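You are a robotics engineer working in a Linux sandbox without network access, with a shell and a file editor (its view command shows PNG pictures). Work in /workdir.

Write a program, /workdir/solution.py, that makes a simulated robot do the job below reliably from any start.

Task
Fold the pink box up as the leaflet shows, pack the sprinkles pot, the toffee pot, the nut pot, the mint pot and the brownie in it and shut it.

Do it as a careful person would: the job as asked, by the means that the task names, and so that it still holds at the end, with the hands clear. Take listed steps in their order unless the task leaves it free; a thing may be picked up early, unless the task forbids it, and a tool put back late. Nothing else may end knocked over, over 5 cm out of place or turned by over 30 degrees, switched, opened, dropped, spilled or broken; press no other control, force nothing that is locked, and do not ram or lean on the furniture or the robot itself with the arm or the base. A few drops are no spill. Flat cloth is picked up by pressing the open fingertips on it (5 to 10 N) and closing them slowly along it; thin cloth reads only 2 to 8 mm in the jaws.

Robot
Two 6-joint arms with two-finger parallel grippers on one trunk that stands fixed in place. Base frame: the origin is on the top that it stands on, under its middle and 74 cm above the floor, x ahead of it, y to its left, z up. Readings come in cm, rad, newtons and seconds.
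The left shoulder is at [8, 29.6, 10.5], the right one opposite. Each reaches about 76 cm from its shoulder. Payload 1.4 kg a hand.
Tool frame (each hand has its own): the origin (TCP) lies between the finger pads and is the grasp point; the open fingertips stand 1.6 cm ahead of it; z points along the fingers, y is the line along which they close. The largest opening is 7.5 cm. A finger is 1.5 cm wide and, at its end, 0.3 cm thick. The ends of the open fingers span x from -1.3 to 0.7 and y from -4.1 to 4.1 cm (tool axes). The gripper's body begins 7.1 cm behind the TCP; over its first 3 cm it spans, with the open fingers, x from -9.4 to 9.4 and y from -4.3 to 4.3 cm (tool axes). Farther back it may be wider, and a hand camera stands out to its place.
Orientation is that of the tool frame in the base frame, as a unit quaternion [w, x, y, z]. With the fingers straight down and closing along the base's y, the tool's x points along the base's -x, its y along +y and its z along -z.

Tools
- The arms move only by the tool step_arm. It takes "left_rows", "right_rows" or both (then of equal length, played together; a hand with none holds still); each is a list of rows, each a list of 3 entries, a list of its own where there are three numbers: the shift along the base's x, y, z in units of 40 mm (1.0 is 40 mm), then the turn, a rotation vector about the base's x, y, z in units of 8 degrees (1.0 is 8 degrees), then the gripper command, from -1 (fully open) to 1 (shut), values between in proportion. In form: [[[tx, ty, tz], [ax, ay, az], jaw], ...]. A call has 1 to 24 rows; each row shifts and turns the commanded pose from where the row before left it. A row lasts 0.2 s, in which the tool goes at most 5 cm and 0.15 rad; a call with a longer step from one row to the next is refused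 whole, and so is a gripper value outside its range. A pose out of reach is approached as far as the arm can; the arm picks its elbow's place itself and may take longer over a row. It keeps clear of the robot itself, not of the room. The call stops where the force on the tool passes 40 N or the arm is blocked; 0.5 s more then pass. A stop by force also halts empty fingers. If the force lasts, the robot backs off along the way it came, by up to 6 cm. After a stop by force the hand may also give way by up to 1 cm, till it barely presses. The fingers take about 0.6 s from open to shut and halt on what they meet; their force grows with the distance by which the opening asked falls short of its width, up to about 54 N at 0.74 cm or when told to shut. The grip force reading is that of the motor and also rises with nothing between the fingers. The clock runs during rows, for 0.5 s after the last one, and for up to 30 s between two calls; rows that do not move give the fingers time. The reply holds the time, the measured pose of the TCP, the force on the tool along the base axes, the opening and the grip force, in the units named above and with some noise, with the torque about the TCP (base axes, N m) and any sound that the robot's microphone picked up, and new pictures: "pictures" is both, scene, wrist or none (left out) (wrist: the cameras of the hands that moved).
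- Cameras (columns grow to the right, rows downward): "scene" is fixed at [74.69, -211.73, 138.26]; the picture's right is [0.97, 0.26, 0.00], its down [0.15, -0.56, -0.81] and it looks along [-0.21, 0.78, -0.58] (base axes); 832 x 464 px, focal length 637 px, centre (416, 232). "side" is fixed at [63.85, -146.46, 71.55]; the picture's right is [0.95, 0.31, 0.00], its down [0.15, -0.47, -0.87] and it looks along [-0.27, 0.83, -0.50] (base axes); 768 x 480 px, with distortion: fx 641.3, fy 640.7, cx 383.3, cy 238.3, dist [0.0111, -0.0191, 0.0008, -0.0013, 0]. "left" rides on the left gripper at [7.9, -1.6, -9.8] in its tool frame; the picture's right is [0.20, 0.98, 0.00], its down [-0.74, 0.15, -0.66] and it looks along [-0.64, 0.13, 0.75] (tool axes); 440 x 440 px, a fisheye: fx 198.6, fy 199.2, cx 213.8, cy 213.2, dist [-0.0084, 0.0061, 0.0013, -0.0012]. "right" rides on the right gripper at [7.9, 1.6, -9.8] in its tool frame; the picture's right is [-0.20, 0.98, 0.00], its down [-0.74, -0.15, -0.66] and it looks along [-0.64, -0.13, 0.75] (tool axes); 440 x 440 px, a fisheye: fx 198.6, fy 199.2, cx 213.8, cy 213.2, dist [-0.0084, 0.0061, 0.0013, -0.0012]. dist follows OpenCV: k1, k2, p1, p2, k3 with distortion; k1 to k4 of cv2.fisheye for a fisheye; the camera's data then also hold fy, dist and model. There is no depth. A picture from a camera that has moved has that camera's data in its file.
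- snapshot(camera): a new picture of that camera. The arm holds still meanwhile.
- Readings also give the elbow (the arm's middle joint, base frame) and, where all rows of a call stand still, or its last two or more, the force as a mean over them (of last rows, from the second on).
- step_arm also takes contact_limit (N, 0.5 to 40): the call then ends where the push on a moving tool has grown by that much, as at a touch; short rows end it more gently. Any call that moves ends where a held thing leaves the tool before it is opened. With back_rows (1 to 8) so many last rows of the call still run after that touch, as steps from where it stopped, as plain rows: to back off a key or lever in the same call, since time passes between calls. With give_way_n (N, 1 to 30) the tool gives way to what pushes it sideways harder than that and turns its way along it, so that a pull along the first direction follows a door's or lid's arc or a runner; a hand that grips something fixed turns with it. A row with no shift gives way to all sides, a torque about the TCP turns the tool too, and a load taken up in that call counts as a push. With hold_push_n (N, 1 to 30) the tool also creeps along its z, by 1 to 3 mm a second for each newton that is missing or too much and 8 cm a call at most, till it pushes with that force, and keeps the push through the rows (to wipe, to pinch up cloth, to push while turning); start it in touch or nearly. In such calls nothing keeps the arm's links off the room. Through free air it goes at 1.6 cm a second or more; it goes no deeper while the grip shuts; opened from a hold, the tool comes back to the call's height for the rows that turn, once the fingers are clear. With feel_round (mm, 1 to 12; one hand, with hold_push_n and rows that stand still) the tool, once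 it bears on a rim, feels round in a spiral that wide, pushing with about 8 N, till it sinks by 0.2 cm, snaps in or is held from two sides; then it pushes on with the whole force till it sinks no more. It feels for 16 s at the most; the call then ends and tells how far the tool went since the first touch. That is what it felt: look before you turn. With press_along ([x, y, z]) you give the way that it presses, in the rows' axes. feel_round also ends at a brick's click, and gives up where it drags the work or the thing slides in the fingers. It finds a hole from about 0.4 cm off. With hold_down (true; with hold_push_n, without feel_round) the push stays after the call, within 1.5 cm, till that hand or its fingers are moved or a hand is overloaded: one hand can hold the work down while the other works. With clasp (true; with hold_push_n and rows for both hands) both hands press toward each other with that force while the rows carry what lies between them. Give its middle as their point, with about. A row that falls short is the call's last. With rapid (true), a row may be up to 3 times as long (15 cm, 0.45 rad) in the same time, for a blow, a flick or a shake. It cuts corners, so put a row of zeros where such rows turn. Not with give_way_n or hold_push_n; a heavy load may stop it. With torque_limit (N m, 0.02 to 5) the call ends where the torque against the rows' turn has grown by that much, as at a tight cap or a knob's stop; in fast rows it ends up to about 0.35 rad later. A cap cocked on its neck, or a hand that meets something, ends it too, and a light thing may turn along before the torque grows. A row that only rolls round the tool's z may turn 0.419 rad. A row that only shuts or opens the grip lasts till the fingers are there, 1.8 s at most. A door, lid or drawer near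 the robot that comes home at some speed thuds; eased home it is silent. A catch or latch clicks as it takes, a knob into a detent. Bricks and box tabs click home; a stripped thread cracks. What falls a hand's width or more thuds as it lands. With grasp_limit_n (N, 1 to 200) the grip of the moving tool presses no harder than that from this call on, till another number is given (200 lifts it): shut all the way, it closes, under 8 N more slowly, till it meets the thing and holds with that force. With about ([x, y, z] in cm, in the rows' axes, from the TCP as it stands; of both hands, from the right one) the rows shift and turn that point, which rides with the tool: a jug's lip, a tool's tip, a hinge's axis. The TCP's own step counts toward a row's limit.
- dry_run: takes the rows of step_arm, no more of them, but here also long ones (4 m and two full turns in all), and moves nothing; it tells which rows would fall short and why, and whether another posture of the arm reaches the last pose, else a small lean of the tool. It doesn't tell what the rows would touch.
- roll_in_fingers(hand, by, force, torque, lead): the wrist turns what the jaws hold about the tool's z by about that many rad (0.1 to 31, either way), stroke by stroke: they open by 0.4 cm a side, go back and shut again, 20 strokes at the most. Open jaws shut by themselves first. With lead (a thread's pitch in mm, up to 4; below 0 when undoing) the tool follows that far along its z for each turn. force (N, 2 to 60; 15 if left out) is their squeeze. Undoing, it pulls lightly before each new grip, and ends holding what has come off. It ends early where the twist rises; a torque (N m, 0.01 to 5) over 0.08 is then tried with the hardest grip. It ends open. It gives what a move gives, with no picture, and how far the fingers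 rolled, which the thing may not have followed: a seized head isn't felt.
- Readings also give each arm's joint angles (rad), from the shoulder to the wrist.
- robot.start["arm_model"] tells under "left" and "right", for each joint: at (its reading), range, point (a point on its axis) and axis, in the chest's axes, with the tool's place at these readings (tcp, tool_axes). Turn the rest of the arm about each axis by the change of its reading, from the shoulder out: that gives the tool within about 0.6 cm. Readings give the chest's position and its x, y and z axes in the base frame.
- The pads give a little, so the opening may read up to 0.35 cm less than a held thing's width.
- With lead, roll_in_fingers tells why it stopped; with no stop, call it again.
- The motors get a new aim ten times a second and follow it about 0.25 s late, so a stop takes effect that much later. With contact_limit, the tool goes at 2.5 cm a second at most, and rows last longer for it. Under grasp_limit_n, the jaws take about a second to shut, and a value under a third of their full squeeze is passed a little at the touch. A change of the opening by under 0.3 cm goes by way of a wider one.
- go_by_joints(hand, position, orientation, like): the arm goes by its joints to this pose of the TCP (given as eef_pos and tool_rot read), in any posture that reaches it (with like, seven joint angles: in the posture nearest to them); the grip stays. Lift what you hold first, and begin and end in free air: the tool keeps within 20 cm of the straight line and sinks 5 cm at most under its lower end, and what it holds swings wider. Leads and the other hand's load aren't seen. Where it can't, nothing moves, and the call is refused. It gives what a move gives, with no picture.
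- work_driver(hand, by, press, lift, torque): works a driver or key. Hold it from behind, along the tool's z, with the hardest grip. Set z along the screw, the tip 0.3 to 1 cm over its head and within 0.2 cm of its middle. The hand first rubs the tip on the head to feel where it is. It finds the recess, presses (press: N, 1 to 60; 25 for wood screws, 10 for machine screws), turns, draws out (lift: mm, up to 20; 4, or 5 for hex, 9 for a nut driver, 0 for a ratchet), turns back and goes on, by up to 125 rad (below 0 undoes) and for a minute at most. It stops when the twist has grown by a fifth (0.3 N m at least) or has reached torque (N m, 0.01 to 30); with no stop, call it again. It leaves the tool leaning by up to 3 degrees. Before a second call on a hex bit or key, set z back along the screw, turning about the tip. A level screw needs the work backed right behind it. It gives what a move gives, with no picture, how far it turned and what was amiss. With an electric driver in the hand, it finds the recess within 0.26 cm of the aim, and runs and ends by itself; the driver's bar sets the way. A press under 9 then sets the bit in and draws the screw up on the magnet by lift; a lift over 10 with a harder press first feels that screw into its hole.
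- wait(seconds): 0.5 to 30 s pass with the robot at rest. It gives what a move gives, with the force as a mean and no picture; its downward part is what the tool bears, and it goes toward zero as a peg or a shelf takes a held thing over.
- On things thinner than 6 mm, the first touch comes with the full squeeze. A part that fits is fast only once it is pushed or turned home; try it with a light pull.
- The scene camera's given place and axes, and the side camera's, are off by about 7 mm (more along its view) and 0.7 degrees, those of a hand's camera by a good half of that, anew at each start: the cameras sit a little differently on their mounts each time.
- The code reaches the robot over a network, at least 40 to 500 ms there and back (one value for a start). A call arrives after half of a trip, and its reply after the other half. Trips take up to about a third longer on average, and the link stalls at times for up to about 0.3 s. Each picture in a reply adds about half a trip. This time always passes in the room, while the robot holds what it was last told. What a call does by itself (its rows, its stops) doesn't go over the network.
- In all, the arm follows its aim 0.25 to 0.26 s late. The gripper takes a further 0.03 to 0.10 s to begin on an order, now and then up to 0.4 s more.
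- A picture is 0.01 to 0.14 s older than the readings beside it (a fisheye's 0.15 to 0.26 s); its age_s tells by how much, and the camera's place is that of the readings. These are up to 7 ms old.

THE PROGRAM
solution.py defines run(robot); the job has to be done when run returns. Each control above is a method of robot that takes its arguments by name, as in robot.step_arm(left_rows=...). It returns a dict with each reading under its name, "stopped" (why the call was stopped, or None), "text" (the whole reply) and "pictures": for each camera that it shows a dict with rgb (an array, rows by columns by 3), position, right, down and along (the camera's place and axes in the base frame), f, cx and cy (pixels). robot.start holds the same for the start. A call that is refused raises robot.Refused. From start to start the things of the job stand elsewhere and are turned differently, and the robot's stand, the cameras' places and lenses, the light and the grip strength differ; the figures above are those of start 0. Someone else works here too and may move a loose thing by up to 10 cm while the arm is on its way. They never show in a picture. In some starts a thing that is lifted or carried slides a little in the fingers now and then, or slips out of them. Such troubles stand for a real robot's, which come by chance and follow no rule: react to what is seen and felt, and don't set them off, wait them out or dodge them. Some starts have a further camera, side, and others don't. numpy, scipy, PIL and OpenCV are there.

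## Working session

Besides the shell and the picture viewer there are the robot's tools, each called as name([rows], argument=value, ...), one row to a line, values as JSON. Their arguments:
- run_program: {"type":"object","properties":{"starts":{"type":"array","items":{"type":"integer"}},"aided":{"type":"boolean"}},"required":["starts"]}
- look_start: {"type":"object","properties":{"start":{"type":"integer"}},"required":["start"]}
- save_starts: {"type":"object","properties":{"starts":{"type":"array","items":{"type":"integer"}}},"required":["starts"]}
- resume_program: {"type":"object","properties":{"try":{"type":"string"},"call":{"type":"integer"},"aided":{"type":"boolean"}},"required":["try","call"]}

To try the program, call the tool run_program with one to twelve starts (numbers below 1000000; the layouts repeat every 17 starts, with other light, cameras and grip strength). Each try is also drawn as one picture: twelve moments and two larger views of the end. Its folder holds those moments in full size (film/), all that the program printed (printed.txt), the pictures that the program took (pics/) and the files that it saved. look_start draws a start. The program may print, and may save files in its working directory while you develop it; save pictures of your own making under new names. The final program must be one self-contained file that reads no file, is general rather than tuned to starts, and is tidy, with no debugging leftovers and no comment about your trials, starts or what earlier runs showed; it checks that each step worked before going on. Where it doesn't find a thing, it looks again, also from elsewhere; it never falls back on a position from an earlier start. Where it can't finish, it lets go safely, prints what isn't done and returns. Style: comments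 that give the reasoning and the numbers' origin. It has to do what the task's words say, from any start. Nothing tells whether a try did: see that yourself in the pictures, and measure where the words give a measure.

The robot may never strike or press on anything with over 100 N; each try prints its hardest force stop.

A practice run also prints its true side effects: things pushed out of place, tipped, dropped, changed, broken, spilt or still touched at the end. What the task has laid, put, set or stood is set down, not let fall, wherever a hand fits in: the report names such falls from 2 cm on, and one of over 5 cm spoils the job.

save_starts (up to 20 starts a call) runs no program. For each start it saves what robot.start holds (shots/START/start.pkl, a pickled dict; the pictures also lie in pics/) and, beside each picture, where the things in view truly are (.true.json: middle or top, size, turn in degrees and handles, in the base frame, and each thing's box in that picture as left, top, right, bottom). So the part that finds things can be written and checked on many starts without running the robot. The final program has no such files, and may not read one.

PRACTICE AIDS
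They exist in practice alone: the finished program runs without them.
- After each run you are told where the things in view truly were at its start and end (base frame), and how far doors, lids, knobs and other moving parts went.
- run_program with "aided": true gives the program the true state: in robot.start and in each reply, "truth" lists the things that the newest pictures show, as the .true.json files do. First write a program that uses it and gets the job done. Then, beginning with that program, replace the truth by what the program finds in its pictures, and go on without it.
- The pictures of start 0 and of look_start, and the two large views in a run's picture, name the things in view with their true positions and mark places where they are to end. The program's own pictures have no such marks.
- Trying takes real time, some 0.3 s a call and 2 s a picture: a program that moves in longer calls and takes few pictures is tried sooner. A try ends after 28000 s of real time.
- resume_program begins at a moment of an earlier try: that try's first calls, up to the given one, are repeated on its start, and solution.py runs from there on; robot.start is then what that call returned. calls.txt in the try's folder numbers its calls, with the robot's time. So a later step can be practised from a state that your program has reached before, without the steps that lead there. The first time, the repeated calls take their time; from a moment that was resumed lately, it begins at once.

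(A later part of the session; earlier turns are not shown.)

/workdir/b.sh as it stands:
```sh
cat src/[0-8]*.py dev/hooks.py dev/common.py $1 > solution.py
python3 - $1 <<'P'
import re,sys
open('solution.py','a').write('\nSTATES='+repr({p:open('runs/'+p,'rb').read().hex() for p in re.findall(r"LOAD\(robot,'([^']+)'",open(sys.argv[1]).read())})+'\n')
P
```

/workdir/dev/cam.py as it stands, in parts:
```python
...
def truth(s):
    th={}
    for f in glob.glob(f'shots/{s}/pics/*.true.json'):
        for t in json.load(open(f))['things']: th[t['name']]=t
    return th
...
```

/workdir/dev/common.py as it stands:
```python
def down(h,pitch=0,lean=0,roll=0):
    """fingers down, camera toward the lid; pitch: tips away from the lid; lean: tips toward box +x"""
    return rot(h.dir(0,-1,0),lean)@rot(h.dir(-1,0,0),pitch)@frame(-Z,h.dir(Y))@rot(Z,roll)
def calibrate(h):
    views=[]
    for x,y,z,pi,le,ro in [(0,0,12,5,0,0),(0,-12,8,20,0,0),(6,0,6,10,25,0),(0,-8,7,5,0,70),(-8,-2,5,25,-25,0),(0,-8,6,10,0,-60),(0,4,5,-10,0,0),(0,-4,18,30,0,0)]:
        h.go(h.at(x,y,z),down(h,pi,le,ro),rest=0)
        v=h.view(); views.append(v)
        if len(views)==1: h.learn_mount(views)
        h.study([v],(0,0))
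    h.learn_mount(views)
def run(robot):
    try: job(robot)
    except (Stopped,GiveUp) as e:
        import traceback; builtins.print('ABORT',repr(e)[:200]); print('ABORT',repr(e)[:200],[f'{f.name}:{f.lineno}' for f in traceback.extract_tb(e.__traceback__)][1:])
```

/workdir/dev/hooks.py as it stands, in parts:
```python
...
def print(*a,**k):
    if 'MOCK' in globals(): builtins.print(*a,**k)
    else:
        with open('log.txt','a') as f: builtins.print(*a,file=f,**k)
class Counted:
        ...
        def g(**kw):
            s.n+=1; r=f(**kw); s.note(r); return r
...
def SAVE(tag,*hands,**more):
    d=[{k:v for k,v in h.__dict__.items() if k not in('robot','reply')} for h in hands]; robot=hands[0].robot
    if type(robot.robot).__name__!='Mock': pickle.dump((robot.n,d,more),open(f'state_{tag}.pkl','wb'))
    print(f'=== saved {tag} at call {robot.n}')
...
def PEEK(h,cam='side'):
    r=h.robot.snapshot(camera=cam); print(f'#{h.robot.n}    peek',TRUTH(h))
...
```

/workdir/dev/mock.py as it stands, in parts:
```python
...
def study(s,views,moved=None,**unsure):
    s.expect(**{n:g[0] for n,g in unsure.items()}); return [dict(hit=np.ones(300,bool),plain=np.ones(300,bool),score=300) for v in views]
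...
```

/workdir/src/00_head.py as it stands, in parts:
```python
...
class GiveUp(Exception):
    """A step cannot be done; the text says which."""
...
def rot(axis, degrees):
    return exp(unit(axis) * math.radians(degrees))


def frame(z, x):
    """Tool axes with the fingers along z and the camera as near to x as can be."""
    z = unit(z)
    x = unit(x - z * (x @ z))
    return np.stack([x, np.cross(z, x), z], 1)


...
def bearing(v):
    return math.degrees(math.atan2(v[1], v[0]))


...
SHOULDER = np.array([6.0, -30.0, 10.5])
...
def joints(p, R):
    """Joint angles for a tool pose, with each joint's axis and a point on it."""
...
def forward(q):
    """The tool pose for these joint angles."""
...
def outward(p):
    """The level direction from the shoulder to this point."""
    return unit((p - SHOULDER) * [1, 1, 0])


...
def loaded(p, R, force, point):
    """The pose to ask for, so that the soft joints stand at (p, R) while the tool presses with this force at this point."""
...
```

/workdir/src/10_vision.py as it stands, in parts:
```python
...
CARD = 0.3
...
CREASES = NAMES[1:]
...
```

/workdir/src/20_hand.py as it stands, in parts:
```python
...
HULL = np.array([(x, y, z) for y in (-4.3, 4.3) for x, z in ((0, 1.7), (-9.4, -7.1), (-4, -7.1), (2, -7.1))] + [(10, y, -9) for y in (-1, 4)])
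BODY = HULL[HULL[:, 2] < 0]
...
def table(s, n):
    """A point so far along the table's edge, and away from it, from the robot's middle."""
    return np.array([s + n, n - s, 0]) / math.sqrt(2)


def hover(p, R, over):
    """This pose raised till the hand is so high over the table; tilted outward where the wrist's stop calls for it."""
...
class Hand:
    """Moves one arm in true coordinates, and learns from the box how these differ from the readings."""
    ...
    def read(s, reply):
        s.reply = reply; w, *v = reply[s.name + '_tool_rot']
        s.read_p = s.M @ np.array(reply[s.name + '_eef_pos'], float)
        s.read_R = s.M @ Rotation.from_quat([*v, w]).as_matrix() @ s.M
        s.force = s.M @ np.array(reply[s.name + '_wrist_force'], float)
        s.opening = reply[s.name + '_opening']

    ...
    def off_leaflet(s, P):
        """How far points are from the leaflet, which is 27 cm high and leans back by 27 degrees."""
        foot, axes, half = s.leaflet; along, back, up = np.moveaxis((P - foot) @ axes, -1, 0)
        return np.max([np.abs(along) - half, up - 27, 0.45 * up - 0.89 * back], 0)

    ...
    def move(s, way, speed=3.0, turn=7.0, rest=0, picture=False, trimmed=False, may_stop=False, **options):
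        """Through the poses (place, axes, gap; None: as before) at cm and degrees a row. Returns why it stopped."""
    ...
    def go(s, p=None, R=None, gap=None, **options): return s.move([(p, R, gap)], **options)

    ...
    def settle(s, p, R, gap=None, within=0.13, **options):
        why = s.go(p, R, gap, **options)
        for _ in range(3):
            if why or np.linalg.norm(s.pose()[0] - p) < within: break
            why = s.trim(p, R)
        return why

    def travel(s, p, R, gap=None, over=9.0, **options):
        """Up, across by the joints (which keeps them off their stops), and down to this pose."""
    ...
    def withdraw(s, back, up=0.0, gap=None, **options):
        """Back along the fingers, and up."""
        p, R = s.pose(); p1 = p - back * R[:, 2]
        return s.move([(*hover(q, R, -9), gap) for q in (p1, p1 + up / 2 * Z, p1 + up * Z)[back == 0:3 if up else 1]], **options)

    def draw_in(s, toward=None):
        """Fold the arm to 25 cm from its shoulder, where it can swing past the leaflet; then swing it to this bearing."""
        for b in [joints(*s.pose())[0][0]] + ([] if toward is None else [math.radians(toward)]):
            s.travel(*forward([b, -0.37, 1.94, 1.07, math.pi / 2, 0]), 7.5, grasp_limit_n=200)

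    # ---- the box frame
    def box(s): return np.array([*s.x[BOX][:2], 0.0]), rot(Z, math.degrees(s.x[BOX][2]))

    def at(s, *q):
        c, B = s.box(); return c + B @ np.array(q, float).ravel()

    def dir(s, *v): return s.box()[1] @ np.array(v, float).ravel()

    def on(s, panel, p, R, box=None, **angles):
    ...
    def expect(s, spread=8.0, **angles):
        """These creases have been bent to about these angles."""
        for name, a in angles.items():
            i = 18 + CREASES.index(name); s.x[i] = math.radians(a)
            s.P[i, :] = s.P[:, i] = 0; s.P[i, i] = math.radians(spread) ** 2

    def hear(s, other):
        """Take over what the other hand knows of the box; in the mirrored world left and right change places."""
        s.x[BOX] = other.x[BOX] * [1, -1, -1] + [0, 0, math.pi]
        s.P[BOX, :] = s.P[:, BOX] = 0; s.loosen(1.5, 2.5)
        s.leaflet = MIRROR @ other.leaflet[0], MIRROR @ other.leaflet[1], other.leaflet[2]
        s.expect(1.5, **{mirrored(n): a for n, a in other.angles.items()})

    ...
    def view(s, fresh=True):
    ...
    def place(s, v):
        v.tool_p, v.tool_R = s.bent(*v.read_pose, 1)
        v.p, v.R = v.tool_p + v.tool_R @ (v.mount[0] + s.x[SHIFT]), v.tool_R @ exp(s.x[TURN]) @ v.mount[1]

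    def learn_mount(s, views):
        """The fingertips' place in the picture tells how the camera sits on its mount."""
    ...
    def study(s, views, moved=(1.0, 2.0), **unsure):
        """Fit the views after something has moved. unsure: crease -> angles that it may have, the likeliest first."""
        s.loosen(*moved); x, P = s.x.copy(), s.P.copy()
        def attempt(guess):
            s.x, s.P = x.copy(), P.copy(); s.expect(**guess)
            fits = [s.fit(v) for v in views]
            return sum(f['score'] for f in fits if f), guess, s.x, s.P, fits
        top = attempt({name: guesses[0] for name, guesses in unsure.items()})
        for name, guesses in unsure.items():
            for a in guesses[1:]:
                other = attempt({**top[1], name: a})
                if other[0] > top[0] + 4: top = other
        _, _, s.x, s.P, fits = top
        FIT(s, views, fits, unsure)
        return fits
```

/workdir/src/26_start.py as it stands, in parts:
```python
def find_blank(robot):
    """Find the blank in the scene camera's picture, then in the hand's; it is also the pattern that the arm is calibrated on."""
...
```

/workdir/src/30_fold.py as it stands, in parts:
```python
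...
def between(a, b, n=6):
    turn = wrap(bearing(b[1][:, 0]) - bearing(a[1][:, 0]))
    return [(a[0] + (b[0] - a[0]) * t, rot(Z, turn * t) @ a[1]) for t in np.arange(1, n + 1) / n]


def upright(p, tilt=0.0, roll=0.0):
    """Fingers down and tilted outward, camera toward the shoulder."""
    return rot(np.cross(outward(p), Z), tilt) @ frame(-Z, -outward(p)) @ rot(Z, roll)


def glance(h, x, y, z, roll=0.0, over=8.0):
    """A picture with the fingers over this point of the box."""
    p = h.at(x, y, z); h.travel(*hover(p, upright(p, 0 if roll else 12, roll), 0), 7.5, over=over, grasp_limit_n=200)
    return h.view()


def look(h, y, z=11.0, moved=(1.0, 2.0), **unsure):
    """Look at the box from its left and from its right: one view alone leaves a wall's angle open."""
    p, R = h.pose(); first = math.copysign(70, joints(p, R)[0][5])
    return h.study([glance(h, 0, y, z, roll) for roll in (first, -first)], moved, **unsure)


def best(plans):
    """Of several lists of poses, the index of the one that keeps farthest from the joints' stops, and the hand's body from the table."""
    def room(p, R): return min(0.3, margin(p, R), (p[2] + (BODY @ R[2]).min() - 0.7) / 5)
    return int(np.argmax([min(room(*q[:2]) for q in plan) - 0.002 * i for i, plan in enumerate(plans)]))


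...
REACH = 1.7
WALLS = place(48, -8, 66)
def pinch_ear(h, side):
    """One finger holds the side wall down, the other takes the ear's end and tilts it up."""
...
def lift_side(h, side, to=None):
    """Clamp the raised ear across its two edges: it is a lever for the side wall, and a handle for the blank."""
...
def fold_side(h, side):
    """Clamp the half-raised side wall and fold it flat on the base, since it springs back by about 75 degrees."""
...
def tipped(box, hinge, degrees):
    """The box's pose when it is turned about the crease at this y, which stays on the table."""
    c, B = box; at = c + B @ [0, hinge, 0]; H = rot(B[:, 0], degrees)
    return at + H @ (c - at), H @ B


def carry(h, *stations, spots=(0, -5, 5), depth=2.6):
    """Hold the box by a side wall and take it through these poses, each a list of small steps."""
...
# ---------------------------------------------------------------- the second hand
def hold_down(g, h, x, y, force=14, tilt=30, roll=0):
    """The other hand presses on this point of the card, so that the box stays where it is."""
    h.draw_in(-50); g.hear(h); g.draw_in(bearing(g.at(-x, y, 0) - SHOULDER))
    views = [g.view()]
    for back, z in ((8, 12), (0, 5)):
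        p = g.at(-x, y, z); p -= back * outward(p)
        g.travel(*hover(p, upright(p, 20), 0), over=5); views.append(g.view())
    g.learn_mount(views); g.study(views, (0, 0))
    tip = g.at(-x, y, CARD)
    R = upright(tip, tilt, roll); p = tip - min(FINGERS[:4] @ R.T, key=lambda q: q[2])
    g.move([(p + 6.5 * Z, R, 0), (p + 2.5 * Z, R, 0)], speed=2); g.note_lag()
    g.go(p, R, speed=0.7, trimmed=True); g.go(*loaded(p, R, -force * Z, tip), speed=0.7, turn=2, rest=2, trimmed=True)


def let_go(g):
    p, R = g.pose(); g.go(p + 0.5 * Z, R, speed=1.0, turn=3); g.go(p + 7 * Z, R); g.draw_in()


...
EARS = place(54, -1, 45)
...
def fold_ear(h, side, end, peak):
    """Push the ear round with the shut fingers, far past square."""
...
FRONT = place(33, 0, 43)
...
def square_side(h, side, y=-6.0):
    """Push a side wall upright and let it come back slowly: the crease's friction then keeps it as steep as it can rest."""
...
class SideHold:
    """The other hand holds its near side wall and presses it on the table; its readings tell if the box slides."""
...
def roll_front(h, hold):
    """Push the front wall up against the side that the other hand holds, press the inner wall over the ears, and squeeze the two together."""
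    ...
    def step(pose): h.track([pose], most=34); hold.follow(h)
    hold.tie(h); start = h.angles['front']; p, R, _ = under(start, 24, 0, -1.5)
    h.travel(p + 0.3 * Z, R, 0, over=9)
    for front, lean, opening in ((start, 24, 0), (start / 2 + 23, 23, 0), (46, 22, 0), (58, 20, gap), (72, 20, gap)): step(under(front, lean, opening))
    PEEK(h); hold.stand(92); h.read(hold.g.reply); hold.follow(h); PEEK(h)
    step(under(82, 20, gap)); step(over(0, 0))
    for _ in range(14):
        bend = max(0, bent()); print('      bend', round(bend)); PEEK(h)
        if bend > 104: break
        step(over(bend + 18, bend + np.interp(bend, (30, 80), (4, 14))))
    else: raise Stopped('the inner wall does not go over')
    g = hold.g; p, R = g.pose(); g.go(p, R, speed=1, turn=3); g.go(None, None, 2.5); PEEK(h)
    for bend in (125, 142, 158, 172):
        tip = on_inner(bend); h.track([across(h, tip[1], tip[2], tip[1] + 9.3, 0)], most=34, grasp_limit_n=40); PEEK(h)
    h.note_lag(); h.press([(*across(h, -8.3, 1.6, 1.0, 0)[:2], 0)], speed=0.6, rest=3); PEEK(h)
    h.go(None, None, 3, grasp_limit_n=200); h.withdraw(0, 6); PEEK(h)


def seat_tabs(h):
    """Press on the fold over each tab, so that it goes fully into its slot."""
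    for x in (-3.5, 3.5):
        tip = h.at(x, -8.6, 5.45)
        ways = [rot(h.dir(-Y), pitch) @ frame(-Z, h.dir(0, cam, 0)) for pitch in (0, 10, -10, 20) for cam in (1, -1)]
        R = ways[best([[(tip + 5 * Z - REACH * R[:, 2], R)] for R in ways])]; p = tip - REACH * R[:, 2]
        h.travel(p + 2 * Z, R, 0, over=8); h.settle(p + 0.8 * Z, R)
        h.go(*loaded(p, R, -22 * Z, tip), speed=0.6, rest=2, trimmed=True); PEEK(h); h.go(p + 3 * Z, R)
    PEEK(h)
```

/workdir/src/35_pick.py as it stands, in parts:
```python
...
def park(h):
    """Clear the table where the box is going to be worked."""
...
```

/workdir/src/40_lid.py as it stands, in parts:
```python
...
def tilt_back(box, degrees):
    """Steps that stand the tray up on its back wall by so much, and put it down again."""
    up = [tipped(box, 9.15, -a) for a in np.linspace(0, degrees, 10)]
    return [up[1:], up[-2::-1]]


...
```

```bash
cd /workdir; for f in e5 e6; do echo "--- $f"; cat dev/$f.py; done; for r in 044 045; do echo "--- $r"; sed -n '/^def job/,/^STATES/p' runs/${r}_start3/solution.py | cut -c1-260 | head -20; done; sed 's/  */ /g' runs/057_start3/printed.txt | grep -v '^ tips' | cut -c1-200 | sed -n 1,200p | grep -v 'fold_ear\|glance' | head -120
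```

```text
--- e5
def watch(h,c,guess):
    f=scan(h,c.name,[guess-15,guess,guess+15],learn=False,slack=(0.5,2)); tips(h,f)
def run(robot):
    h=LOAD(robot,'025_start3/state_a.pkl'); s=-1; r=5.15
    def crease():
        c=Crease(h.at(s*8.65,-3,0),h.dir(s*X),h.dir(Y),20); c.name='sideL'; return c
    def look():
        h.go(h.at(s*6,-2,7),down(h,10)); h.loosen(.5,2); a=h.angles['sideL']; scan(h,'sideL',(a-45,a-30,a-15,a))
    c=crease(); a=1.8; g=7.4
    P=c.pose(-a,1.3,-2,g); h.go(P[0]+2*Z,P[1],g); h.go(*P,speed=1.5); h.trim(*P[:2])
    h.go(*c.pose(-a,0.3-.5,-2,g),speed=0.5)
    h.go(*c.pose(-a-0.5,0.3-.5,-2,r+a)[:2],0,rest=2,grasp_limit_n=13); watch(h,c,12)
    for L in (8,16,24,30):
        g=min(h.opening,7)-0.25
        h.go(*c.pose(-1.2,0.42,L,g,press=20,push=5)[:2],0,turn=4); watch(h,c,12+1.3*L)
    p,R=h.pose(); h.go(*c.pose(-1.2,0.42,5,6.5,press=15)[:2],0,turn=3); watch(h,c,30)
    h.go(*c.pose(-1.2,1,0,7.5),grasp_limit_n=200); h.go(h.aim()[0]+4*Z); look()
    SAVE(h,'a')
--- e6
def run(robot):
    h=LOAD(robot,'030_start3/state_a.pkl'); r=5.92
    def look(name,lo=-60):
        h.go(h.at(-7,-11,9),down(h,15,0,0)); h.loosen(1,2); a=h.angles[name]; scan(h,name,np.arange(a+lo,a+40,15))
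    def clamp(th,d,gap):
        c=Crease(h.at(-10.8,-8.8,0),h.dir(-Y),h.dir(X),0)
        R=c.R(th-90); return c.o+0.15*Z+rot(c.axis,th)@c.u*d,R,gap
    look('earFL',-15)
    for to,waits in ((135,[30]*4),(55,[]),(100,[]),(135,[1])):
        a=h.angles['earFL']
        P=clamp(a,3.5,6); h.go(P[0]+5*Z,*P[1:]); h.go(*P); h.go(None,None,0,rest=2,grasp_limit_n=25)
        h.move([clamp(t,3.3,0) for t in np.linspace(a,to,8)],turn=5); h.view(); print('PEAK',TRUTH(h))
        for w in waits: h.robot.wait(seconds=w)
        back=90 if to>90 else 70
        h.move([clamp(t,3.3,0) for t in np.linspace(to,back,5)],turn=5)
        h.go(None,None,6,grasp_limit_n=200); h.go(h.aim()[0]+6*Z); look('earFL',-30)
    h.robot.wait(seconds=30); look('earFL',-15)
--- 044
def job(robot):
    h,g=LOAD(robot,'042_start3/state_c.pkl')
    to=place(52,-2,37)
    carry(h,between(h.box(),to,3),[tipped(to,-9.15,a) for a in (10,20)],[tipped(to,-9.15,a) for a in (30,46)],[tipped(to,-9.15,a) for a in (30,15,0)],spots=(-5.5,),depth=3.5)
    look(h,-4,moved=(1.5,4),sideL=(72,),sideR=(72,),front=(15,0),earFL=(65,),earFR=(65,))
    carry(h,between(h.box(),FRONT)); h.study([glance(h,0,-6,11,60)],(1.5,3))
    hold_down(g,h,-0.8,6,18,42,55)
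    h.study([glance(h,-2,-13,11,60)],front=(15,))
    SAVE('a',h,g)
    raise_front(h)
    SAVE('b',h,g)
    curl_inner(h)
    SAVE('c',h,g)
    roll_front(h)
    SAVE('d',h,g)

STATES={'042_start3/state_c.pkl': '80049539480000000000004ba15d94287d94288c046e616d65948c057269676874948c014d948c166e756d70792e5f636f72652e6d756c74696172726179948c0c5f7265636f6e7374727563749493948c056e756d7079948c076e6461727261799493944b00859443016294879452942
--- 045
def job(robot):
    h,g=LOAD(robot,'042_start3/state_c.pkl')
    to=place(52,-2,37)
    carry(h,between(h.box(),to,3),[tipped(to,-9.15,a) for a in (10,20)],[tipped(to,-9.15,a) for a in (30,46)],[tipped(to,-9.15,a) for a in (30,15,0)],spots=(-5.5,),depth=3.5)
    look(h,-4,moved=(1.5,4),sideL=(72,),sideR=(72,),front=(15,0),earFL=(65,),earFR=(65,))
    carry(h,between(h.box(),FRONT)); h.study([glance(h,0,-6,11,60)],(1.5,3),sideL=(72,),sideR=(72,))
    hold_down(g,h,-0.8,6,18,36,52)
    h.study([glance(h,-2,-13,11,60)],front=(15,))
    SAVE('a',h,g)
    raise_front(h)
    SAVE('b',h,g)
    curl_inner(h)
    SAVE('c',h,g)
    roll_front(h)
    SAVE('d',h,g)

STATES={'042_start3/state_c.pkl': '80049539480000000000004ba15d94287d94288c046e616d65948c057269676874948c014d948c166e756d70792e5f636f72652e6d756c74696172726179948c0c5f7265636f6e7374727563749493948c056e756d7079948c076e6461727261799493944b00859443016294879452942
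#202r job:1055 t=421 box[-0.08 -7.92 11.14] err[-0.09 0.1 0.14] r[-0.1 -0.2 1. ] F[ 1. -2. 0.] o=7.47/7.50 g=0.2 
#204r job:1055 t=427 box[-0.09 -7.79 11.09] err[-0.1 0.22 0.08] r[ 0.2 -0.3 -0.9] F[ 1. -0. 1.] o=7.47/7.50 g=0.0 
#205 fit r 75/77+149/227 126/148+193/305 box[ 24. -28.7] 40.8 front=18~0.5 sideL=78~0.4 sideR=72~0.8 | T: BOX[23.2,-29.2,0.2] 40 tilt0 earBL=74 earBR=73 earFL=62 earFR=61 front=17 sideL=75 sideR=71
#208 peek BOX[23.2,-29.3,0.2] 40 tilt0 earBL=74 earBR=73 earFL=172 front=17 sideL=75 sideR=71
#213 fit r 140/166+152/260 71/84+153/238 box[ 24. -28.8] 40.8 earFL=89~0.5 sideL=78~0.5 | T: BOX[23.2,-29.3,0.2] 40 tilt0 earBL=74 earBR=73 earFL=90 earFR=61 front=17 sideL=75 sideR=71
#216 peek BOX[23.2,-29.3,0.2] 40 tilt0 earBL=74 earBR=73 earFR=166 front=17 sideL=75 sideR=68
#221 fit r 71/91+150/260 133/162+148/247 box[ 24. -28.7] 40.9 earFR=0~8.0 sideR=68~1.1 | T: BOX[23.2,-29.3,0.2] 40 tilt0 earBL=74 earBR=73 earFL=90 earFR=87 front=17 sideL=75 sideR=68
 !! margin 0.0 row 23 of 43 square_side:878 [-0.66 -0.39 2.17 1.22 1.52 0.28]
#223r square_side:878 t=478 box[-12.91 -4.98 7.83] err[-0.12 0.5 0.1 ] r[1.6 0.5 0.5] F[-1. -1. 1.] o=0.04/0.00 g=39.8 
#224r square_side:879 t=481 box[-9.32 -5.64 5.24] err[-0.82 -0.13 -0.05] r[ 0.1 2.1 -0.2] F[-4. 1. 0.] o=0.04/0.00 g=40.3 
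#225 peek BOX[23.2,-29.3,0.2] 40 tilt0 earBL=74 earBR=73 earFL=90 front=17 sideL=92 sideR=68
#226r square_side:880 t=485 box[-11.8 -5.62 5.17] err[-0.34 -0.13 0.14] r[ 0.1 0.3 -0.8] F[ 1. -1. 2.] o=0.04/0.00 g=40.1 
#227 peek BOX[23.2,-29.3,0.2] 40 tilt0 earBL=74 earBR=73 earFL=90 front=17 sideL=75 sideR=68
#228r square_side:881 t=486 box[-12.2 -6.27 10.37] err[-0.4 -0.63 0.2 ] r[-1.1 0.4 -0.5] F[ 1. 1. -0.] o=0.04/0.00 g=40.4 
#229r job:1058 t=490 box[-20.8 -12.84 18. ] err[0.09 0.16 0.04] r[ 0.1 -0.6 -0.8] F[ 0. 1. -1.] o=7.48/7.50 g=0.2 
#230r job:1058 t=491 box[-14.81 -13.9 18.08] err[ 0. -0.04 0.11] r[ 0.2 -0.5 -0.3] F[-1. -1. -0.] o=7.48/7.50 g=0.1 
#231l job:1059 t=493 box[0.45 6.63 1.75] err[ 0.4 -0.45 -0.12] r[-1. -1. -0.3] F[-3. 5. 8.] o=0.0/0.00 g=39.1 
#232l job:1059 t=494 box[0.22 7.5 9.27] err[ 0.57 -0.69 -0.9 ] r[-1.3 -1.2 -0.6] F[ 0. -1. -1.] o=7.52/7.50 g=0.1 
#233 fit l 84/109+194/291 box[23.9 27.7] 140.0 | T: BOX[23.8,-28.3,0.2] 39 tilt0 earBL=74 earBR=57 earFL=90 earFR=87 sideL=75 sideR=66
#234l __init__:891 t=498 box[-11.58 5.5 6.49] err[ 0.09 0.28 -0.69] r[ 1.2 0.1 -1.3] F[-0. 0. 1.] o=4.01/4.00 g=0.1 
#235l __init__:891 t=499 box[-10.15 3.67 3.04] err[ 0.1 0.14 -0.81] r[ 0.4 -0.2 0.1] F[-1. 5. -0.] o=4.01/4.00 g=0.0 
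#236l __init__:892 t=500 box[-10.11 3.14 3.75] err[ 0.24 -0.26 -0.91] r[-0.1 -0.5 -0.2] F[-0. 1. -1.] o=0.19/0.00 g=57.0 
#237l stand:896 t=503 box[-10.52 3.88 2.52] err[ 2.04 -2.39 1.77] r[-5.8 -6.7 -1.1] F[-0. -0. 21.] o=0.2/0.00 g=57.0 
#238 peek BOX[24.4,-27.9,0.2] 39 tilt0 earBL=74 earBR=57 earFL=90 earFR=87 front=16 sideL=75 sideR=67
=== saved a at call 238
#239r job:1063 t=506 box[ -2.17 -13.16 13.14] err[-0.18 -0.14 0.13] r[ 0. -0.2 0.8] F[-1. 2. -1.] o=7.48/7.50 g=0.1 
#240 fit r 83/98+105/158 box[ 25. -27.4] 40.1 sideR=70~1.7 front=18~0.7 | T: BOX[24.4,-27.9,0.2] 39 tilt0 earBL=74 earBR=57 earFL=90 earFR=87 front=16 sideR=67
#241r roll_front:930 t=512 box[ -0.49 -21.15 4.17] err[-0.16 0.24 0.5 ] r[-0.1 -0.2 -0.4] F[-1. 2. -0.] o=0.02/0.00 g=44.0 
#242r step:928 t=513 box[ -0.4 -19.93 3.11] err[-0.22 0.21 0.24] r[ 0.3 -0.1 0.2] F[ 1. -4. 0.] o=0.02/0.00 g=44.0 
 follow [-0. -0.06 0. ] -0.0
#243r step:928 t=514 box[ -0.18 -19.44 5.48] err[-0.08 -0.39 0.01] r[-1. -0.8 0.7] F[ 0. -5. 0.] o=0.02/0.00 g=43.5 
 follow [-0. -0.06 0. ] -0.0
#244r step:928 t=515 box[ -0.18 -18.14 7.48] err[ 0.07 -1.28 -0.23] r[-3.4 -1.4 1. ] F[ 0. -5. 2.] o=0.02/0.00 g=43.5 
 follow [-0.01 -0.07 0. ] -0.0
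#245r step:928 t=516 box[ -0.21 -18.14 8.3 ] err[ 0.19 -1.97 -0.37] r[-5.2 -1.6 1.2] F[-0. -5. 5.] o=4.11/4.10 g=0.0 
 follow [-0. -0.06 0. ] -0.0
#246r step:928 t=517 box[ -0.52 -14.27 9.66] err[ 0.01 -1.12 -0.28] r[-2.9 -0.8 1. ] F[ 1. -4. -0.] o=4.12/4.10 g=0.0 
 follow [-0. -0.06 0. ] -0.0
#247 peek BOX[24.4,-27.9,0.2] 39 tilt0 earBL=74 earBR=57 earFL=90 earFR=87 front=70 inner=6 sideR=67 top=7
#248l stand:896 t=519 box[-8.8 3.68 3.09] err[ 0.24 -2.3 1.18] r[-6.2 -0.7 0.1] F[-3. 2. 18.] o=0.2/0.00 g=56.7 
 follow [ 0.02 -0.18 0. ] 0.1
#249 peek BOX[24.4,-27.9,0.2] 39 tilt0 earBL=74 earBR=57 earFL=90 earFR=89 front=71 inner=6 sideR=92 top=7
#250r step:928 t=520 box[ -0.53 -12.93 10.24] err[-0.25 -0.56 0.01] r[-1.3 -0.2 0.9] F[-0. -3. -0.] o=4.12/4.10 g=0.2 
 follow [ 0.05 -0.2 0. ] 0.2
#251r step:928 t=521 box[ -0.47 -11.72 10.43] err[-0.39 -0.3 0.1 ] r[-0.6 -0.4 0.6] F[-0. -4. 2.] o=4.13/4.10 g=0.0 
 follow [ 0.05 -0.2 0. ] 0.2
 bend 5
#252 peek BOX[24.4,-27.9,0.2] 39 tilt0 earBL=74 earBR=57 earFL=90 earFR=90 front=86 inner=5 sideR=92 top=6
#253r step:928 t=522 box[ -0.22 -10.59 10.55] err[-0.28 -0.52 0.15] r[-1.2 -0.2 1.2] F[-1. -3. 3.] o=4.09/4.10 g=0.0 
 follow [ 0.06 -0.2 0. ] 0.2
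 bend 20
#254 peek BOX[24.4,-27.9,0.2] 39 tilt0 earBR=57 earFL=91 earFR=90 front=90 inner=7 sideL=75 sideR=92 top=8
#255r step:928 t=523 box[-0.2 -9.8 10.42] err[-0.15 -0.94 0.2 ] r[-2.4 -0.4 1.2] F[-1. -4. 3.] o=4.08/4.10 g=0.1 
 follow [ 0.06 -0.2 0. ] 0.2
 bend 30
#256 peek BOX[24.3,-27.9,0.2] 39 tilt0 earBR=57 earFL=92 earFR=90 front=90 inner=12 sideL=75 sideR=92 top=14
#257r step:928 t=524 box[-0.2 -9.1 10.15] err[-0.02 -1.18 0.21] r[-2.9 -0.4 1.1] F[-0. -5. 3.] o=4.08/4.10 g=0.1 
 follow [ 0.06 -0.2 0. ] 0.2
 bend 40
#258 peek BOX[24.3,-27.9,0.2] 39 tilt0 earBR=57 earFL=95 earFR=90 front=90 inner=13 sideL=75 sideR=92 top=24
#259r step:928 t=525 box[-0.23 -8.46 9.74] err[ 0.08 -1.19 0.28] r[-3.1 -0.9 0.9] F[-1. -6. 4.] o=4.08/4.10 g=0.1 
 follow [ 0.05 -0.2 0. ] 0.2
 bend 50
#260 peek BOX[24.3,-27.9,0.2] 39 tilt0 earBR=57 earFL=98 earFR=90 front=91 inner=13 sideL=75 sideR=92 top=35
#261r step:928 t=526 box[-0.18 -7.96 9.16] err[ 0.23 -1. 0.35] r[-2.5 -1.2 1.2] F[-1. -5. 4.] o=4.08/4.10 g=0.0 
 follow [ 0.05 -0.2 0. ] 0.2
 bend 60
#262 peek BOX[24.3,-27.9,0.2] 39 tilt0 earBR=57 earFL=103 earFR=90 front=91 inner=13 sideL=76 sideR=92 top=46
#263r step:928 t=527 box[-0.22 -7.65 8.49] err[ 0.34 -0.68 0.44] r[-1.4 -1.5 0.9] F[ 1. -3. 5.] o=4.09/4.10 g=0.0 
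 follow [ 0.05 -0.2 0. ] 0.2
 bend 70
#264 peek BOX[24.3,-27.9,0.2] 39 tilt0 earBR=57 earFL=107 earFR=90 front=91 inner=13 sideL=79 sideR=92 top=58
#265r step:928 t=528 box[-0.3 -7.49 7.79] err[ 0.37 -0.36 0.56] r[-0.9 -2.2 0.4] F[ 1. -2. 8.] o=4.1/4.10 g=0.2 
 follow [ 0.06 -0.2 0. ] 0.3
 bend 80
#266 peek BOX[24.3,-27.9,0.1] 39 tilt0 earBR=57 earFL=111 earFR=90 front=90 inner=16 sideL=82 sideR=92 top=66
 !! other arm 4.9 5 5 step:928
#267r step:928 t=529 box[-0.25 -7.43 7.11] err[ 0.44 -0.15 0.73] r[-0.5 -2. 0.4] F[-1. -2. 11.] o=4.1/4.10 g=0.0 
 follow [ 0.06 -0.2 0. ] 0.3
 bend 89
#268 peek BOX[24.3,-27.9,0.1] 39 tilt0 earBR=57 earFL=112 earFR=90 front=90 inner=27 sideL=86 sideR=92 top=67
 !! other arm 4.9 5 5 step:928
#269r step:928 t=530 box[-0.39 -7.65 6.4 ] err[ 0.38 -0.13 0.74] r[-0.4 -1.9 -0.1] F[ 1. -1. 10.] o=4.1/4.10 g=0.0 
 follow [ 0.06 -0.2 0. ] 0.3
 bend 100
#270 peek BOX[24.3,-27.9,0.1] 39 tilt0 earBR=57 earFL=110 earFR=90 front=90 inner=41 sideL=91 sideR=92 top=68
 !! other arm 4.8 5 5 step:928
#271r step:928 t=532 box[-0.37 -7.7 6.03] err[ 0.34 -0.02 0.92] r[ 0. -1.8 -0.6] F[-1. -1. 22.] o=4.14/4.10 g=0.2 
 follow [ 0.07 -0.22 0. ] 0.4
 bend 105
#272 peek BOX[24.3,-27.9,0.1] 39 tilt0 earBR=57 earFL=108 earFR=90 front=90 inner=46 sideL=92 sideR=92 top=66
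 !! other arm 3.6 5 5 roll_front:939
#273l roll_front:939 t=533 box[-8.91 3.53 3.27] err[-0.09 -0.19 0.2 ] r[-0.8 0. -0.2] F[-2. -0. 17.] o=0.22/0.00 g=57.2 
 !! other arm 3.6 5 5 roll_front:939
#274l roll_front:939 t=534 box[-8.76 3.5 2.29] err[ 0.08 -0.26 -0.75] r[-0.3 -0. -0. ] F[ 1. -1. 1.] o=2.54/2.50 g=0.0 
#275 peek BOX[24.3,-27.9,0.2] 39 tilt0 earBR=57 earFL=105 earFR=94 front=91 inner=56 sideL=92 sideR=92 top=62
 !! other arm 2.8 5 5 roll_front:941
#276r roll_front:941 t=535 box[-0.48 -7.61 4.92] err[ 0.18 -0.04 0.43] r[ 0.4 -1.3 0. ] F[ 1. -2. 5.] o=3.48/3.45 g=2.0 
#277 peek BOX[24.4,-28.2,0.2] 39 tilt0 earBR=57 earFL=93 earFR=93 front=91 inner=60 sideL=88 sideR=88 top=74
 !! other arm 3.0 5 5 roll_front:941
#278r roll_front:941 t=537 box[-0.51 -7.76 4.58] err[-0.01 0.07 0.32] r[-0.2 -0.8 0.4] F[ 2. -0. 4.] o=2.9/2.89 g=0.0 
#279 peek BOX[24.2,-28.1,0.2] 39 tilt0 earBR=57 earFL=93 earFR=93 front=90 inner=66 sideL=88 sideR=88 top=82
 !! other arm 3.6 5 5 roll_front:941
#280r roll_front:941 t=538 box[-0.53 -8. 4.38] err[0. 0. 0.] r[0. 0. 0.] F[ 1. -1. -0.] o=2.56/2.17 g=2.8 stopped in row 1 (right hand): the held thing left the tool; the commanded pose is now the mea
 !! other arm 3.6 5 5 roll_front:941
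#281r roll_front:941 t=540 box[-0.5 -8.06 4.02] err[0. 0. 0.] r[0. 0. 0.] F[ 1. -0. 0.] o=2.15/2.17 g=0.7 stopped in row 1 (right hand): the held thing left the tool; the commanded pose is now the mea
 !! other arm 3.6 5 5 roll_front:941
#282r roll_front:941 t=540 box[-0.44 -8.08 3.92] err[-0.13 0.22 0.08] r[0.7 0.3 0.1] F[-1. 3. 3.] o=2.15/2.17 g=2.0 
#283 peek BOX[24.0,-28.1,0.2] 40 tilt0 earBR=57 earFL=90 earFR=90 front=89 inner=69 sideL=89 sideR=89 top=91
 !! other arm 4.0 5 5 roll_front:941
#284r roll_front:941 t=542 box[-0.48 -8.18 3.92] err[-0.29 0.65 0.11] r[ 1.7 0.6 -0.8] F[-0. -0. 8.] o=1.56/1.43 g=17.9 
#285 peek BOX[24.0,-28.0,0.2] 40 tilt0 earBR=57 earFL=91 earFR=91 front=90 inner=91 sideL=88 sideR=89 top=76
 !! other arm 4.2 5 5 roll_front:942
#286r roll_front:942 t=544 box[-0.33 -8.64 3.65] err[-0.29 0.82 0.4 ] r[ 1.9 0.3 -1.1] F[-3. 2. 22.] o=0.91/0.00 g=33.9 
#287 peek BOX[24.2,-27.9,0.2] 40 tilt0 earBR=57 earFL=90 earFR=90 front=90 inner=103 sideL=89 sideR=89 top=77
 !! other arm 4.4 5 5 roll_front:943
#288r roll_front:943 t=545 box[ 0. -9.17 3.32] err[0.03 0.31 0.06] r[ 0.9 0.1 -0.6] F[-1. 1. 0.] o=2.97/3.00 g=0.1 
 !! other arm 4.3 5 5 roll_front:943
#289r roll_front:943 t=546 box[ 0.36 -9.63 9.23] err[ 0.35 -0.45 -0.09] r[-1.2 -0.8 -0.1] F[ 0. -1. -1.] o=2.97/3.00 g=0.0 
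#290 peek BOX[24.6,-28.2,0.2] 40 tilt0 earBR=57 earFL=90 earFR=90 front=90 inner=102 sideL=89 sideR=89 top=77
```

```bash
cd /workdir; python3 - <<'E'
s=open('src/20_hand.py').read()
s=s.replace("""                if other[0] > top[0] + 4: top = other
""","""                # A guess that merely hides the panel gets no marks against it, and must not win by that.
                i = 18 + CREASES.index(name)
                if other[0] > top[0] + 4 and s.P[i, i] < math.radians(4) ** 2: top = other
""")
open('src/20_hand.py','w').write(s)
s=open('src/30_fold.py').read()
a=s.index('def hold_down('); b=s.index("    tip = g.at(-x, y, CARD)")
s=s[:a]+'''def call_helper(g, h, x, y):
    """Bring the other hand over this point of the box, and let it see the box for itself."""
    h.draw_in(-50); g.hear(h); g.draw_in(bearing(g.at(-x, y, 0) - SHOULDER))
    views = [g.view()]
    for back, z in ((8, 13), (2, 9)):
        p = g.at(-x, y, z); p -= back * outward(p)
        g.travel(*hover(p, upright(p, 20), 0), over=7); views.append(g.view())
    g.learn_mount(views); g.study(views, (0, 0))


def hold_down(g, h, x, y, force=14, tilt=30, roll=0):
    """The other hand presses on this point of the card, so that the box stays where it is."""
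    call_helper(g, h, x, y)
'''+s[b:]
s=s.replace("g.move([(p + 6.5 * Z, R, 0), (p + 2.5 * Z, R, 0)], speed=2)","g.move([(p + 6.5 * Z, R, 0), (p + 2.5 * Z, R, 0)], speed=2, grasp_limit_n=200)")
s=s.replace("if bend > 104: break","if bend > 97: break")
s=s.replace("""    for bend in (125, 142, 158, 172):""","""    for bend in (122, 140, 157, 172):""")
a=s.index('def seat_tabs(')
s=s[:a]+'''def seat_tabs(h):
    """Press on the fold, so that the tabs go fully into their slots. Returns how many were heard to click."""
    clicks = 0
    for x in (-3.5, 3.5):
        tip = h.at(x, -8.6, 5.45)
        ways = [rot(h.dir(-Y), pitch) @ frame(-Z, h.dir(0, cam, 0)) for pitch in (0, 10, -10, 20) for cam in (1, -1)]
        R = ways[best([[(tip + 5 * Z - REACH * R[:, 2], R)] for R in ways])]; p = tip - REACH * R[:, 2]
        h.travel(p + 2 * Z, R, 0, over=8); h.settle(p + 0.8 * Z, R)
        h.go(*loaded(p, R, -22 * Z, tip), speed=0.6, rest=2, trimmed=True); clicks += h.reply['text'].count('click'); PEEK(h)
        h.go(p + 3 * Z, R)
        if clicks >= 2: break
    return clicks
'''
open('src/30_fold.py','w').write(s)
s=open('src/40_lid.py').read()
s=s.replace("""    up = [tipped(box, 9.15, -a) for a in np.linspace(0, degrees, 10)]
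""","""    # With the crease off the table only the lid's end bears on it, and the pads can hold the small torque.
    up = [tipped(box, 9.15, -a) for a in np.linspace(0, degrees, 10)]
    up = [(c + min(1.2, 0.4 * k) * Z, B) for k, (c, B) in enumerate(up)]
""")
open('src/40_lid.py','w').write(s)
E
cat > src/50_job.py <<'E'

# ---------------------------------------------------------------- the job
def side_walls(h):
    for side in (-1, 1):
        for _ in range(4):
            if pinch_ear(h, side) > 15: break
        else: raise GiveUp('an ear cannot be lifted')
        lift_side(h, side, WALLS if side < 0 else None)
    for side in (-1, 1): fold_side(h, side)


def ears(h, g):
    carry(h, between(h.box(), EARS)); look(h, -2, moved=(1.5, 3), sideL=(75,), sideR=(75,))
    hold_down(g, h, 2, 28)
    for side, end in ((-1, 1), (1, 1), (-1, -1), (1, -1)): fold_ear(h, side, end, 174)
    let_go(g)


def front_wall(h, g):
    to = place(52, -2, 37)
    carry(h, between(h.box(), to, 3), [tipped(to, -9.15, a) for a in (10, 20, 30, 46)], [tipped(to, -9.15, a) for a in (30, 15, 0)], spots=(-5.5,), depth=3.5)
    look(h, -4, moved=(1.5, 4), sideL=(72,), sideR=(72,), front=(15, 0))
    carry(h, between(h.box(), FRONT)); look(h, -6, moved=(1.5, 3), sideL=(72,), sideR=(72,))
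    SAVE('f', h, g)
    call_helper(g, h, 6, 8); hold = SideHold(g)
    h.study([glance(h, -2, -13, 13, 60, over=11)], (0.5, 1), sideR=(70,))
    square_side(h, -1)
    roll_front(h, hold)
    h.expect(1.5, front=90, top=85, inner=95, sideL=89, sideR=89, earFL=90, earFR=90)
    g.withdraw(4, 5, 4); g.draw_in()
    look(h, -3); print('   clicks', seat_tabs(h))
    h.expect(0.3, front=89.5, top=89, inner=91, sideL=89.5, sideR=89.5, earFL=90, earFR=90)
E
cat > dev/e4.py <<'E'
def job(robot):
    robot=Counted(robot); h=find_blank(robot); g=Hand(robot,'left' if h.name=='right' else 'right')
    things=park(h); print(things); PEEK(h,'scene')
    print('TRUE',[(n[:3],round(.707*(t['centre'][0]-t['centre'][1]),1),round(.707*(t['centre'][0]+t['centre'][1]),1),t['tilt']) for n,t in robot.truth.items() if n.endswith(' pot') or n=='brownie'])
    SAVE('a',h,g,things=things)
    look(h,-4,9); side_walls(h); SAVE('b',h,g)
    ears(h,g); SAVE('c',h,g)
    front_wall(h,g); SAVE('d',h,g)
E
sh b.sh dev/e4.py; for s in 3 4 39 6 9 12; do echo == $s; python3 dev/mock.py $s 2>&1 | grep -v room | uniq | paste -sd' ' | sed 's/  */ /g' | cut -c1-900; done
```

```text
== 3
 !! low -2.86 pinch_ear:845 !! low -2.84 pinch_ear:845 !! other arm 3.8 5 5 fold_ear:1002 !! other arm 3.3 3 5 fold_ear:1002 !! margin 0.02 row 12 of 13 carry:943 [-0.82 0.76 1.16 1.52 1.3 0.22] mock done
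== 4
 !! margin -0.02 row 1 of 2 pinch_ear:846 [-2.31 -0.92 2.8 1.55 0.92 -0.24] !! margin -0.17 row 1 of 27 pinch_ear:847 [-2.31 -0.92 2.59 1.71 0.92 -0.24] !! margin -0.07 row 0 of 7 lift_side:858 [-0.09 -0.4 2.24 1.06 1.57 -0. ] !! low -2.84 pinch_ear:845 !! leaflet -3.4 5 [0. 4.05 1.7 ] 7 37 17 of 7 left call_helper:952 !! leaflet -3.4 0 [0. 4.05 1.7 ] 7 37 17 of 15 left call_helper:952 !! other arm 3.8 5 5 fold_ear:1002 !! other arm 3.3 3 5 fold_ear:1002 !! margin 0.02 row 12 of 13 carry:943 [-0.82 0.76 1.16 1.52 1.3 0.22] mock done
== 39
 !! low -2.86 pinch_ear:845 !! margin -0.1 row 1 of 2 pinch_ear:846 [-2.58 -0.81 2.8 1.64 1.04 -0.63] !! margin -0.32 row 11 of 31 pinch_ear:847 [-1.23 -0.51 2.36 1.28 1.2 0.02] !! margin -0.12 row 0 of 12 lift_side:858 [ 0.02 -0.43 2.26 1.08 1.57 0. ] !! low -2.84 pinch_ear:845 !! leaflet 0.7 5 [0. 4.05 1.7 ] 7 37 17 of 7 left call_helper:952 !! leaflet 0.7 0 [0. 4.05 1.7 ] 7 37 17 of 15 left call_helper:952 !! other arm 3.8 5 5 fold_ear:1002 !! other arm 3.3 3 5 fold_ear:1002 !! margin 0.02 row 12 of 13 carry:943 [-0.82 0.76 1.16 1.52 1.3 0.22] mock done
== 6
 !! low -2.84 pinch_ear:845 !! other arm 3.8 5 5 fold_ear:1002 !! other arm 3.3 3 5 fold_ear:1002 !! margin 0.02 row 12 of 13 carry:943 [-0.82 0.76 1.16 1.52 1.3 0.22] mock done
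== 9
 !! low -2.84 pinch_ear:845 !! other arm 3.8 5 5 fold_ear:1002 !! other arm 3.3 3 5 fold_ear:1002 !! margin 0.02 row 12 of 13 carry:943 [-0.82 0.76 1.16 1.52 1.3 0.22] !! leaflet 1.1 4 [ 2. -4.3 -7.1] 25 18 8 of 7 left stand:1054 mock done
== 12
 !! low -3.5 pinch_ear:845 !! low -2.84 pinch_ear:845 !! other arm 3.8 5 5 fold_ear:1002 !! other arm 3.3 3 5 fold_ear:1002 !! margin 0.02 row 12 of 13 carry:943 [-0.82 0.76 1.16 1.52 1.3 0.22] mock done
```

```bash
cd /workdir; python3 - <<'E'
s=open('src/20_hand.py').read()
a=s.index("    def draw_in("); b=s.index("    # ---- the box frame")
s=s[:a]+'''    def draw_in(s, toward=None):
        """Fold the arm to 25 cm from its shoulder, where it can swing past the leaflet; then swing it to this bearing."""
        turns = [joints(*s.pose())[0][0]] + ([] if toward is None else [math.radians(toward)])
        poses = [forward([b, -0.37, 1.94, 1.07, math.pi / 2, 0]) for b in turns]; over = 9
        def room(p, R): return s.off_leaflet(p + HULL @ R.T).min()
        while room(*hover(*poses[0], over)) < 3: over += 2
        for pose in poses: s.travel(*hover(*pose, over), 7.5, over=over, grasp_limit_n=200)

'''+s[b:]
open('src/20_hand.py','w').write(s)
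s=open('src/50_job.py').read()
s=s.replace("""    for side in (-1, 1):
        for _ in range(4):""","""    # The ear that lies about 36 cm from the shoulder is the easier to reach; it is the handle that takes the blank to its place.
    first = min((-1, 1), key=lambda side: abs(np.linalg.norm(h.at(side * 11, -12, 10) - SHOULDER) - 36))
    for side in (first, -first):
        for _ in range(4):""").replace("WALLS if side < 0 else None","WALLS if side == first else None")
open('src/50_job.py','w').write(s)
E
sh b.sh dev/e4.py; for s in 0 2 3 4 39 6 7 8 9 10 11 12 13 14 15 16; do echo -n "== $s "; python3 dev/mock.py $s 2>&1 | grep -v 'room\|fold_ear\|low -2\|0.02 row 12' | uniq | paste -sd' ' | sed 's/  */ /g' | cut -c1-600; done
```

```text
== 0 mock done
== 2  !! leaflet 1.2 2 [-9.4 -4.3 -7.1] 51 26 11 of 3 right pinch_ear:844 !! leaflet 1.3 0 [-9.4 -4.3 -7.1] 51 26 11 of 1 right pinch_ear:845 !! leaflet 1.1 0 [0. 3.55 1.7 ] 48 22 3 of 1 right lift_side:861 !! leaflet 0.9 0 [0. 3.55 1.7 ] 49 22 2 of 1 right lift_side:862 !! leaflet 0.9 0 [0. 3.55 1.7 ] 48 22 2 of 1 right lift_side:862 mock done
== 3 mock done
== 4 mock done
== 39 mock done
== 6 mock done
== 7 mock done
== 8 mock done
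== 9  !! leaflet 1.2 2 [-9.4 -4.3 -7.1] 53 22 10 of 3 right pinch_ear:844 !! leaflet 1.2 0 [-9.4 -4.3 -7.1] 52 22 10 of 1 right pinch_ear:845 !! leaflet -1.2 7 [-9.4 4.3 -7.1] 34 19 4 of 8 right pinch_ear:847 !! leaflet -0.8 0 [-9.4 4.3 -7.1] 34 19 5 of 1 right pinch_ear:848 !! leaflet 0.3 0 [-9.4 4.3 -7.1] 33 19 7 of 2 right pinch_ear:849 !! leaflet 1.1 4 [ 2. -4.3 -7.1] 25 18 8 of 7 left stand:1057 mock done
== 10 mock done
== 11 mock done
== 12  !! low -3.42 pinch_ear:848 mock done
== 13 mock done
== 14 mock done
== 15 mock done
== 16 mock done
```

```bash
cd /workdir; python3 - <<'E'
import re
for f in ('src/30_fold.py','src/40_lid.py'):
    s=open(f).read()
    s=s.replace("def best(plans):","def best(h, plans):")
    s=re.sub(r"\[best\(","[best(h, ",s)
    s=s.replace("s.R = grips[best(h, ","s.R = grips[best(g, ")
    s=s.replace("and the hand's body from the table.","and the hand from the table and the leaflet.")
    s=s.replace("(p[2] + (BODY @ R[2]).min() - 0.7) / 5)","(p[2] + (BODY @ R[2]).min() - 0.7) / 5, (h.off_leaflet(p + HULL @ R.T).min() - 1) / 10)")
    open(f,'w').write(s)
s=open('src/50_job.py').read()
s=s.replace("""    first = min((-1, 1), key=lambda side: abs(np.linalg.norm(h.at(side * 11, -12, 10) - SHOULDER) - 36))
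""","""    def trouble(ear): return abs(np.linalg.norm((ear - SHOULDER)[:2]) - 36) + 2 * max(0, 13 - h.off_leaflet(ear))
    first = min((-1, 1), key=lambda side: trouble(h.at(side * 11, -12, 0)))
""")
open('src/50_job.py','w').write(s)
E
sh b.sh dev/e4.py; for s in 2 3 4 39 9 16; do echo -n "== $s "; python3 dev/mock.py $s 2>&1 | grep -v 'room\|fold_ear\|low -2\|0.02 row 12' | uniq | paste -sd' ' | sed 's/  */ /g' | cut -c1-600; done
```

```text
== 2 mock done
== 3 mock done
== 4 mock done
== 39 mock done
== 9  !! leaflet 1.1 4 [ 2. -4.3 -7.1] 25 18 8 of 7 left stand:1057 mock done
== 16 mock done
```

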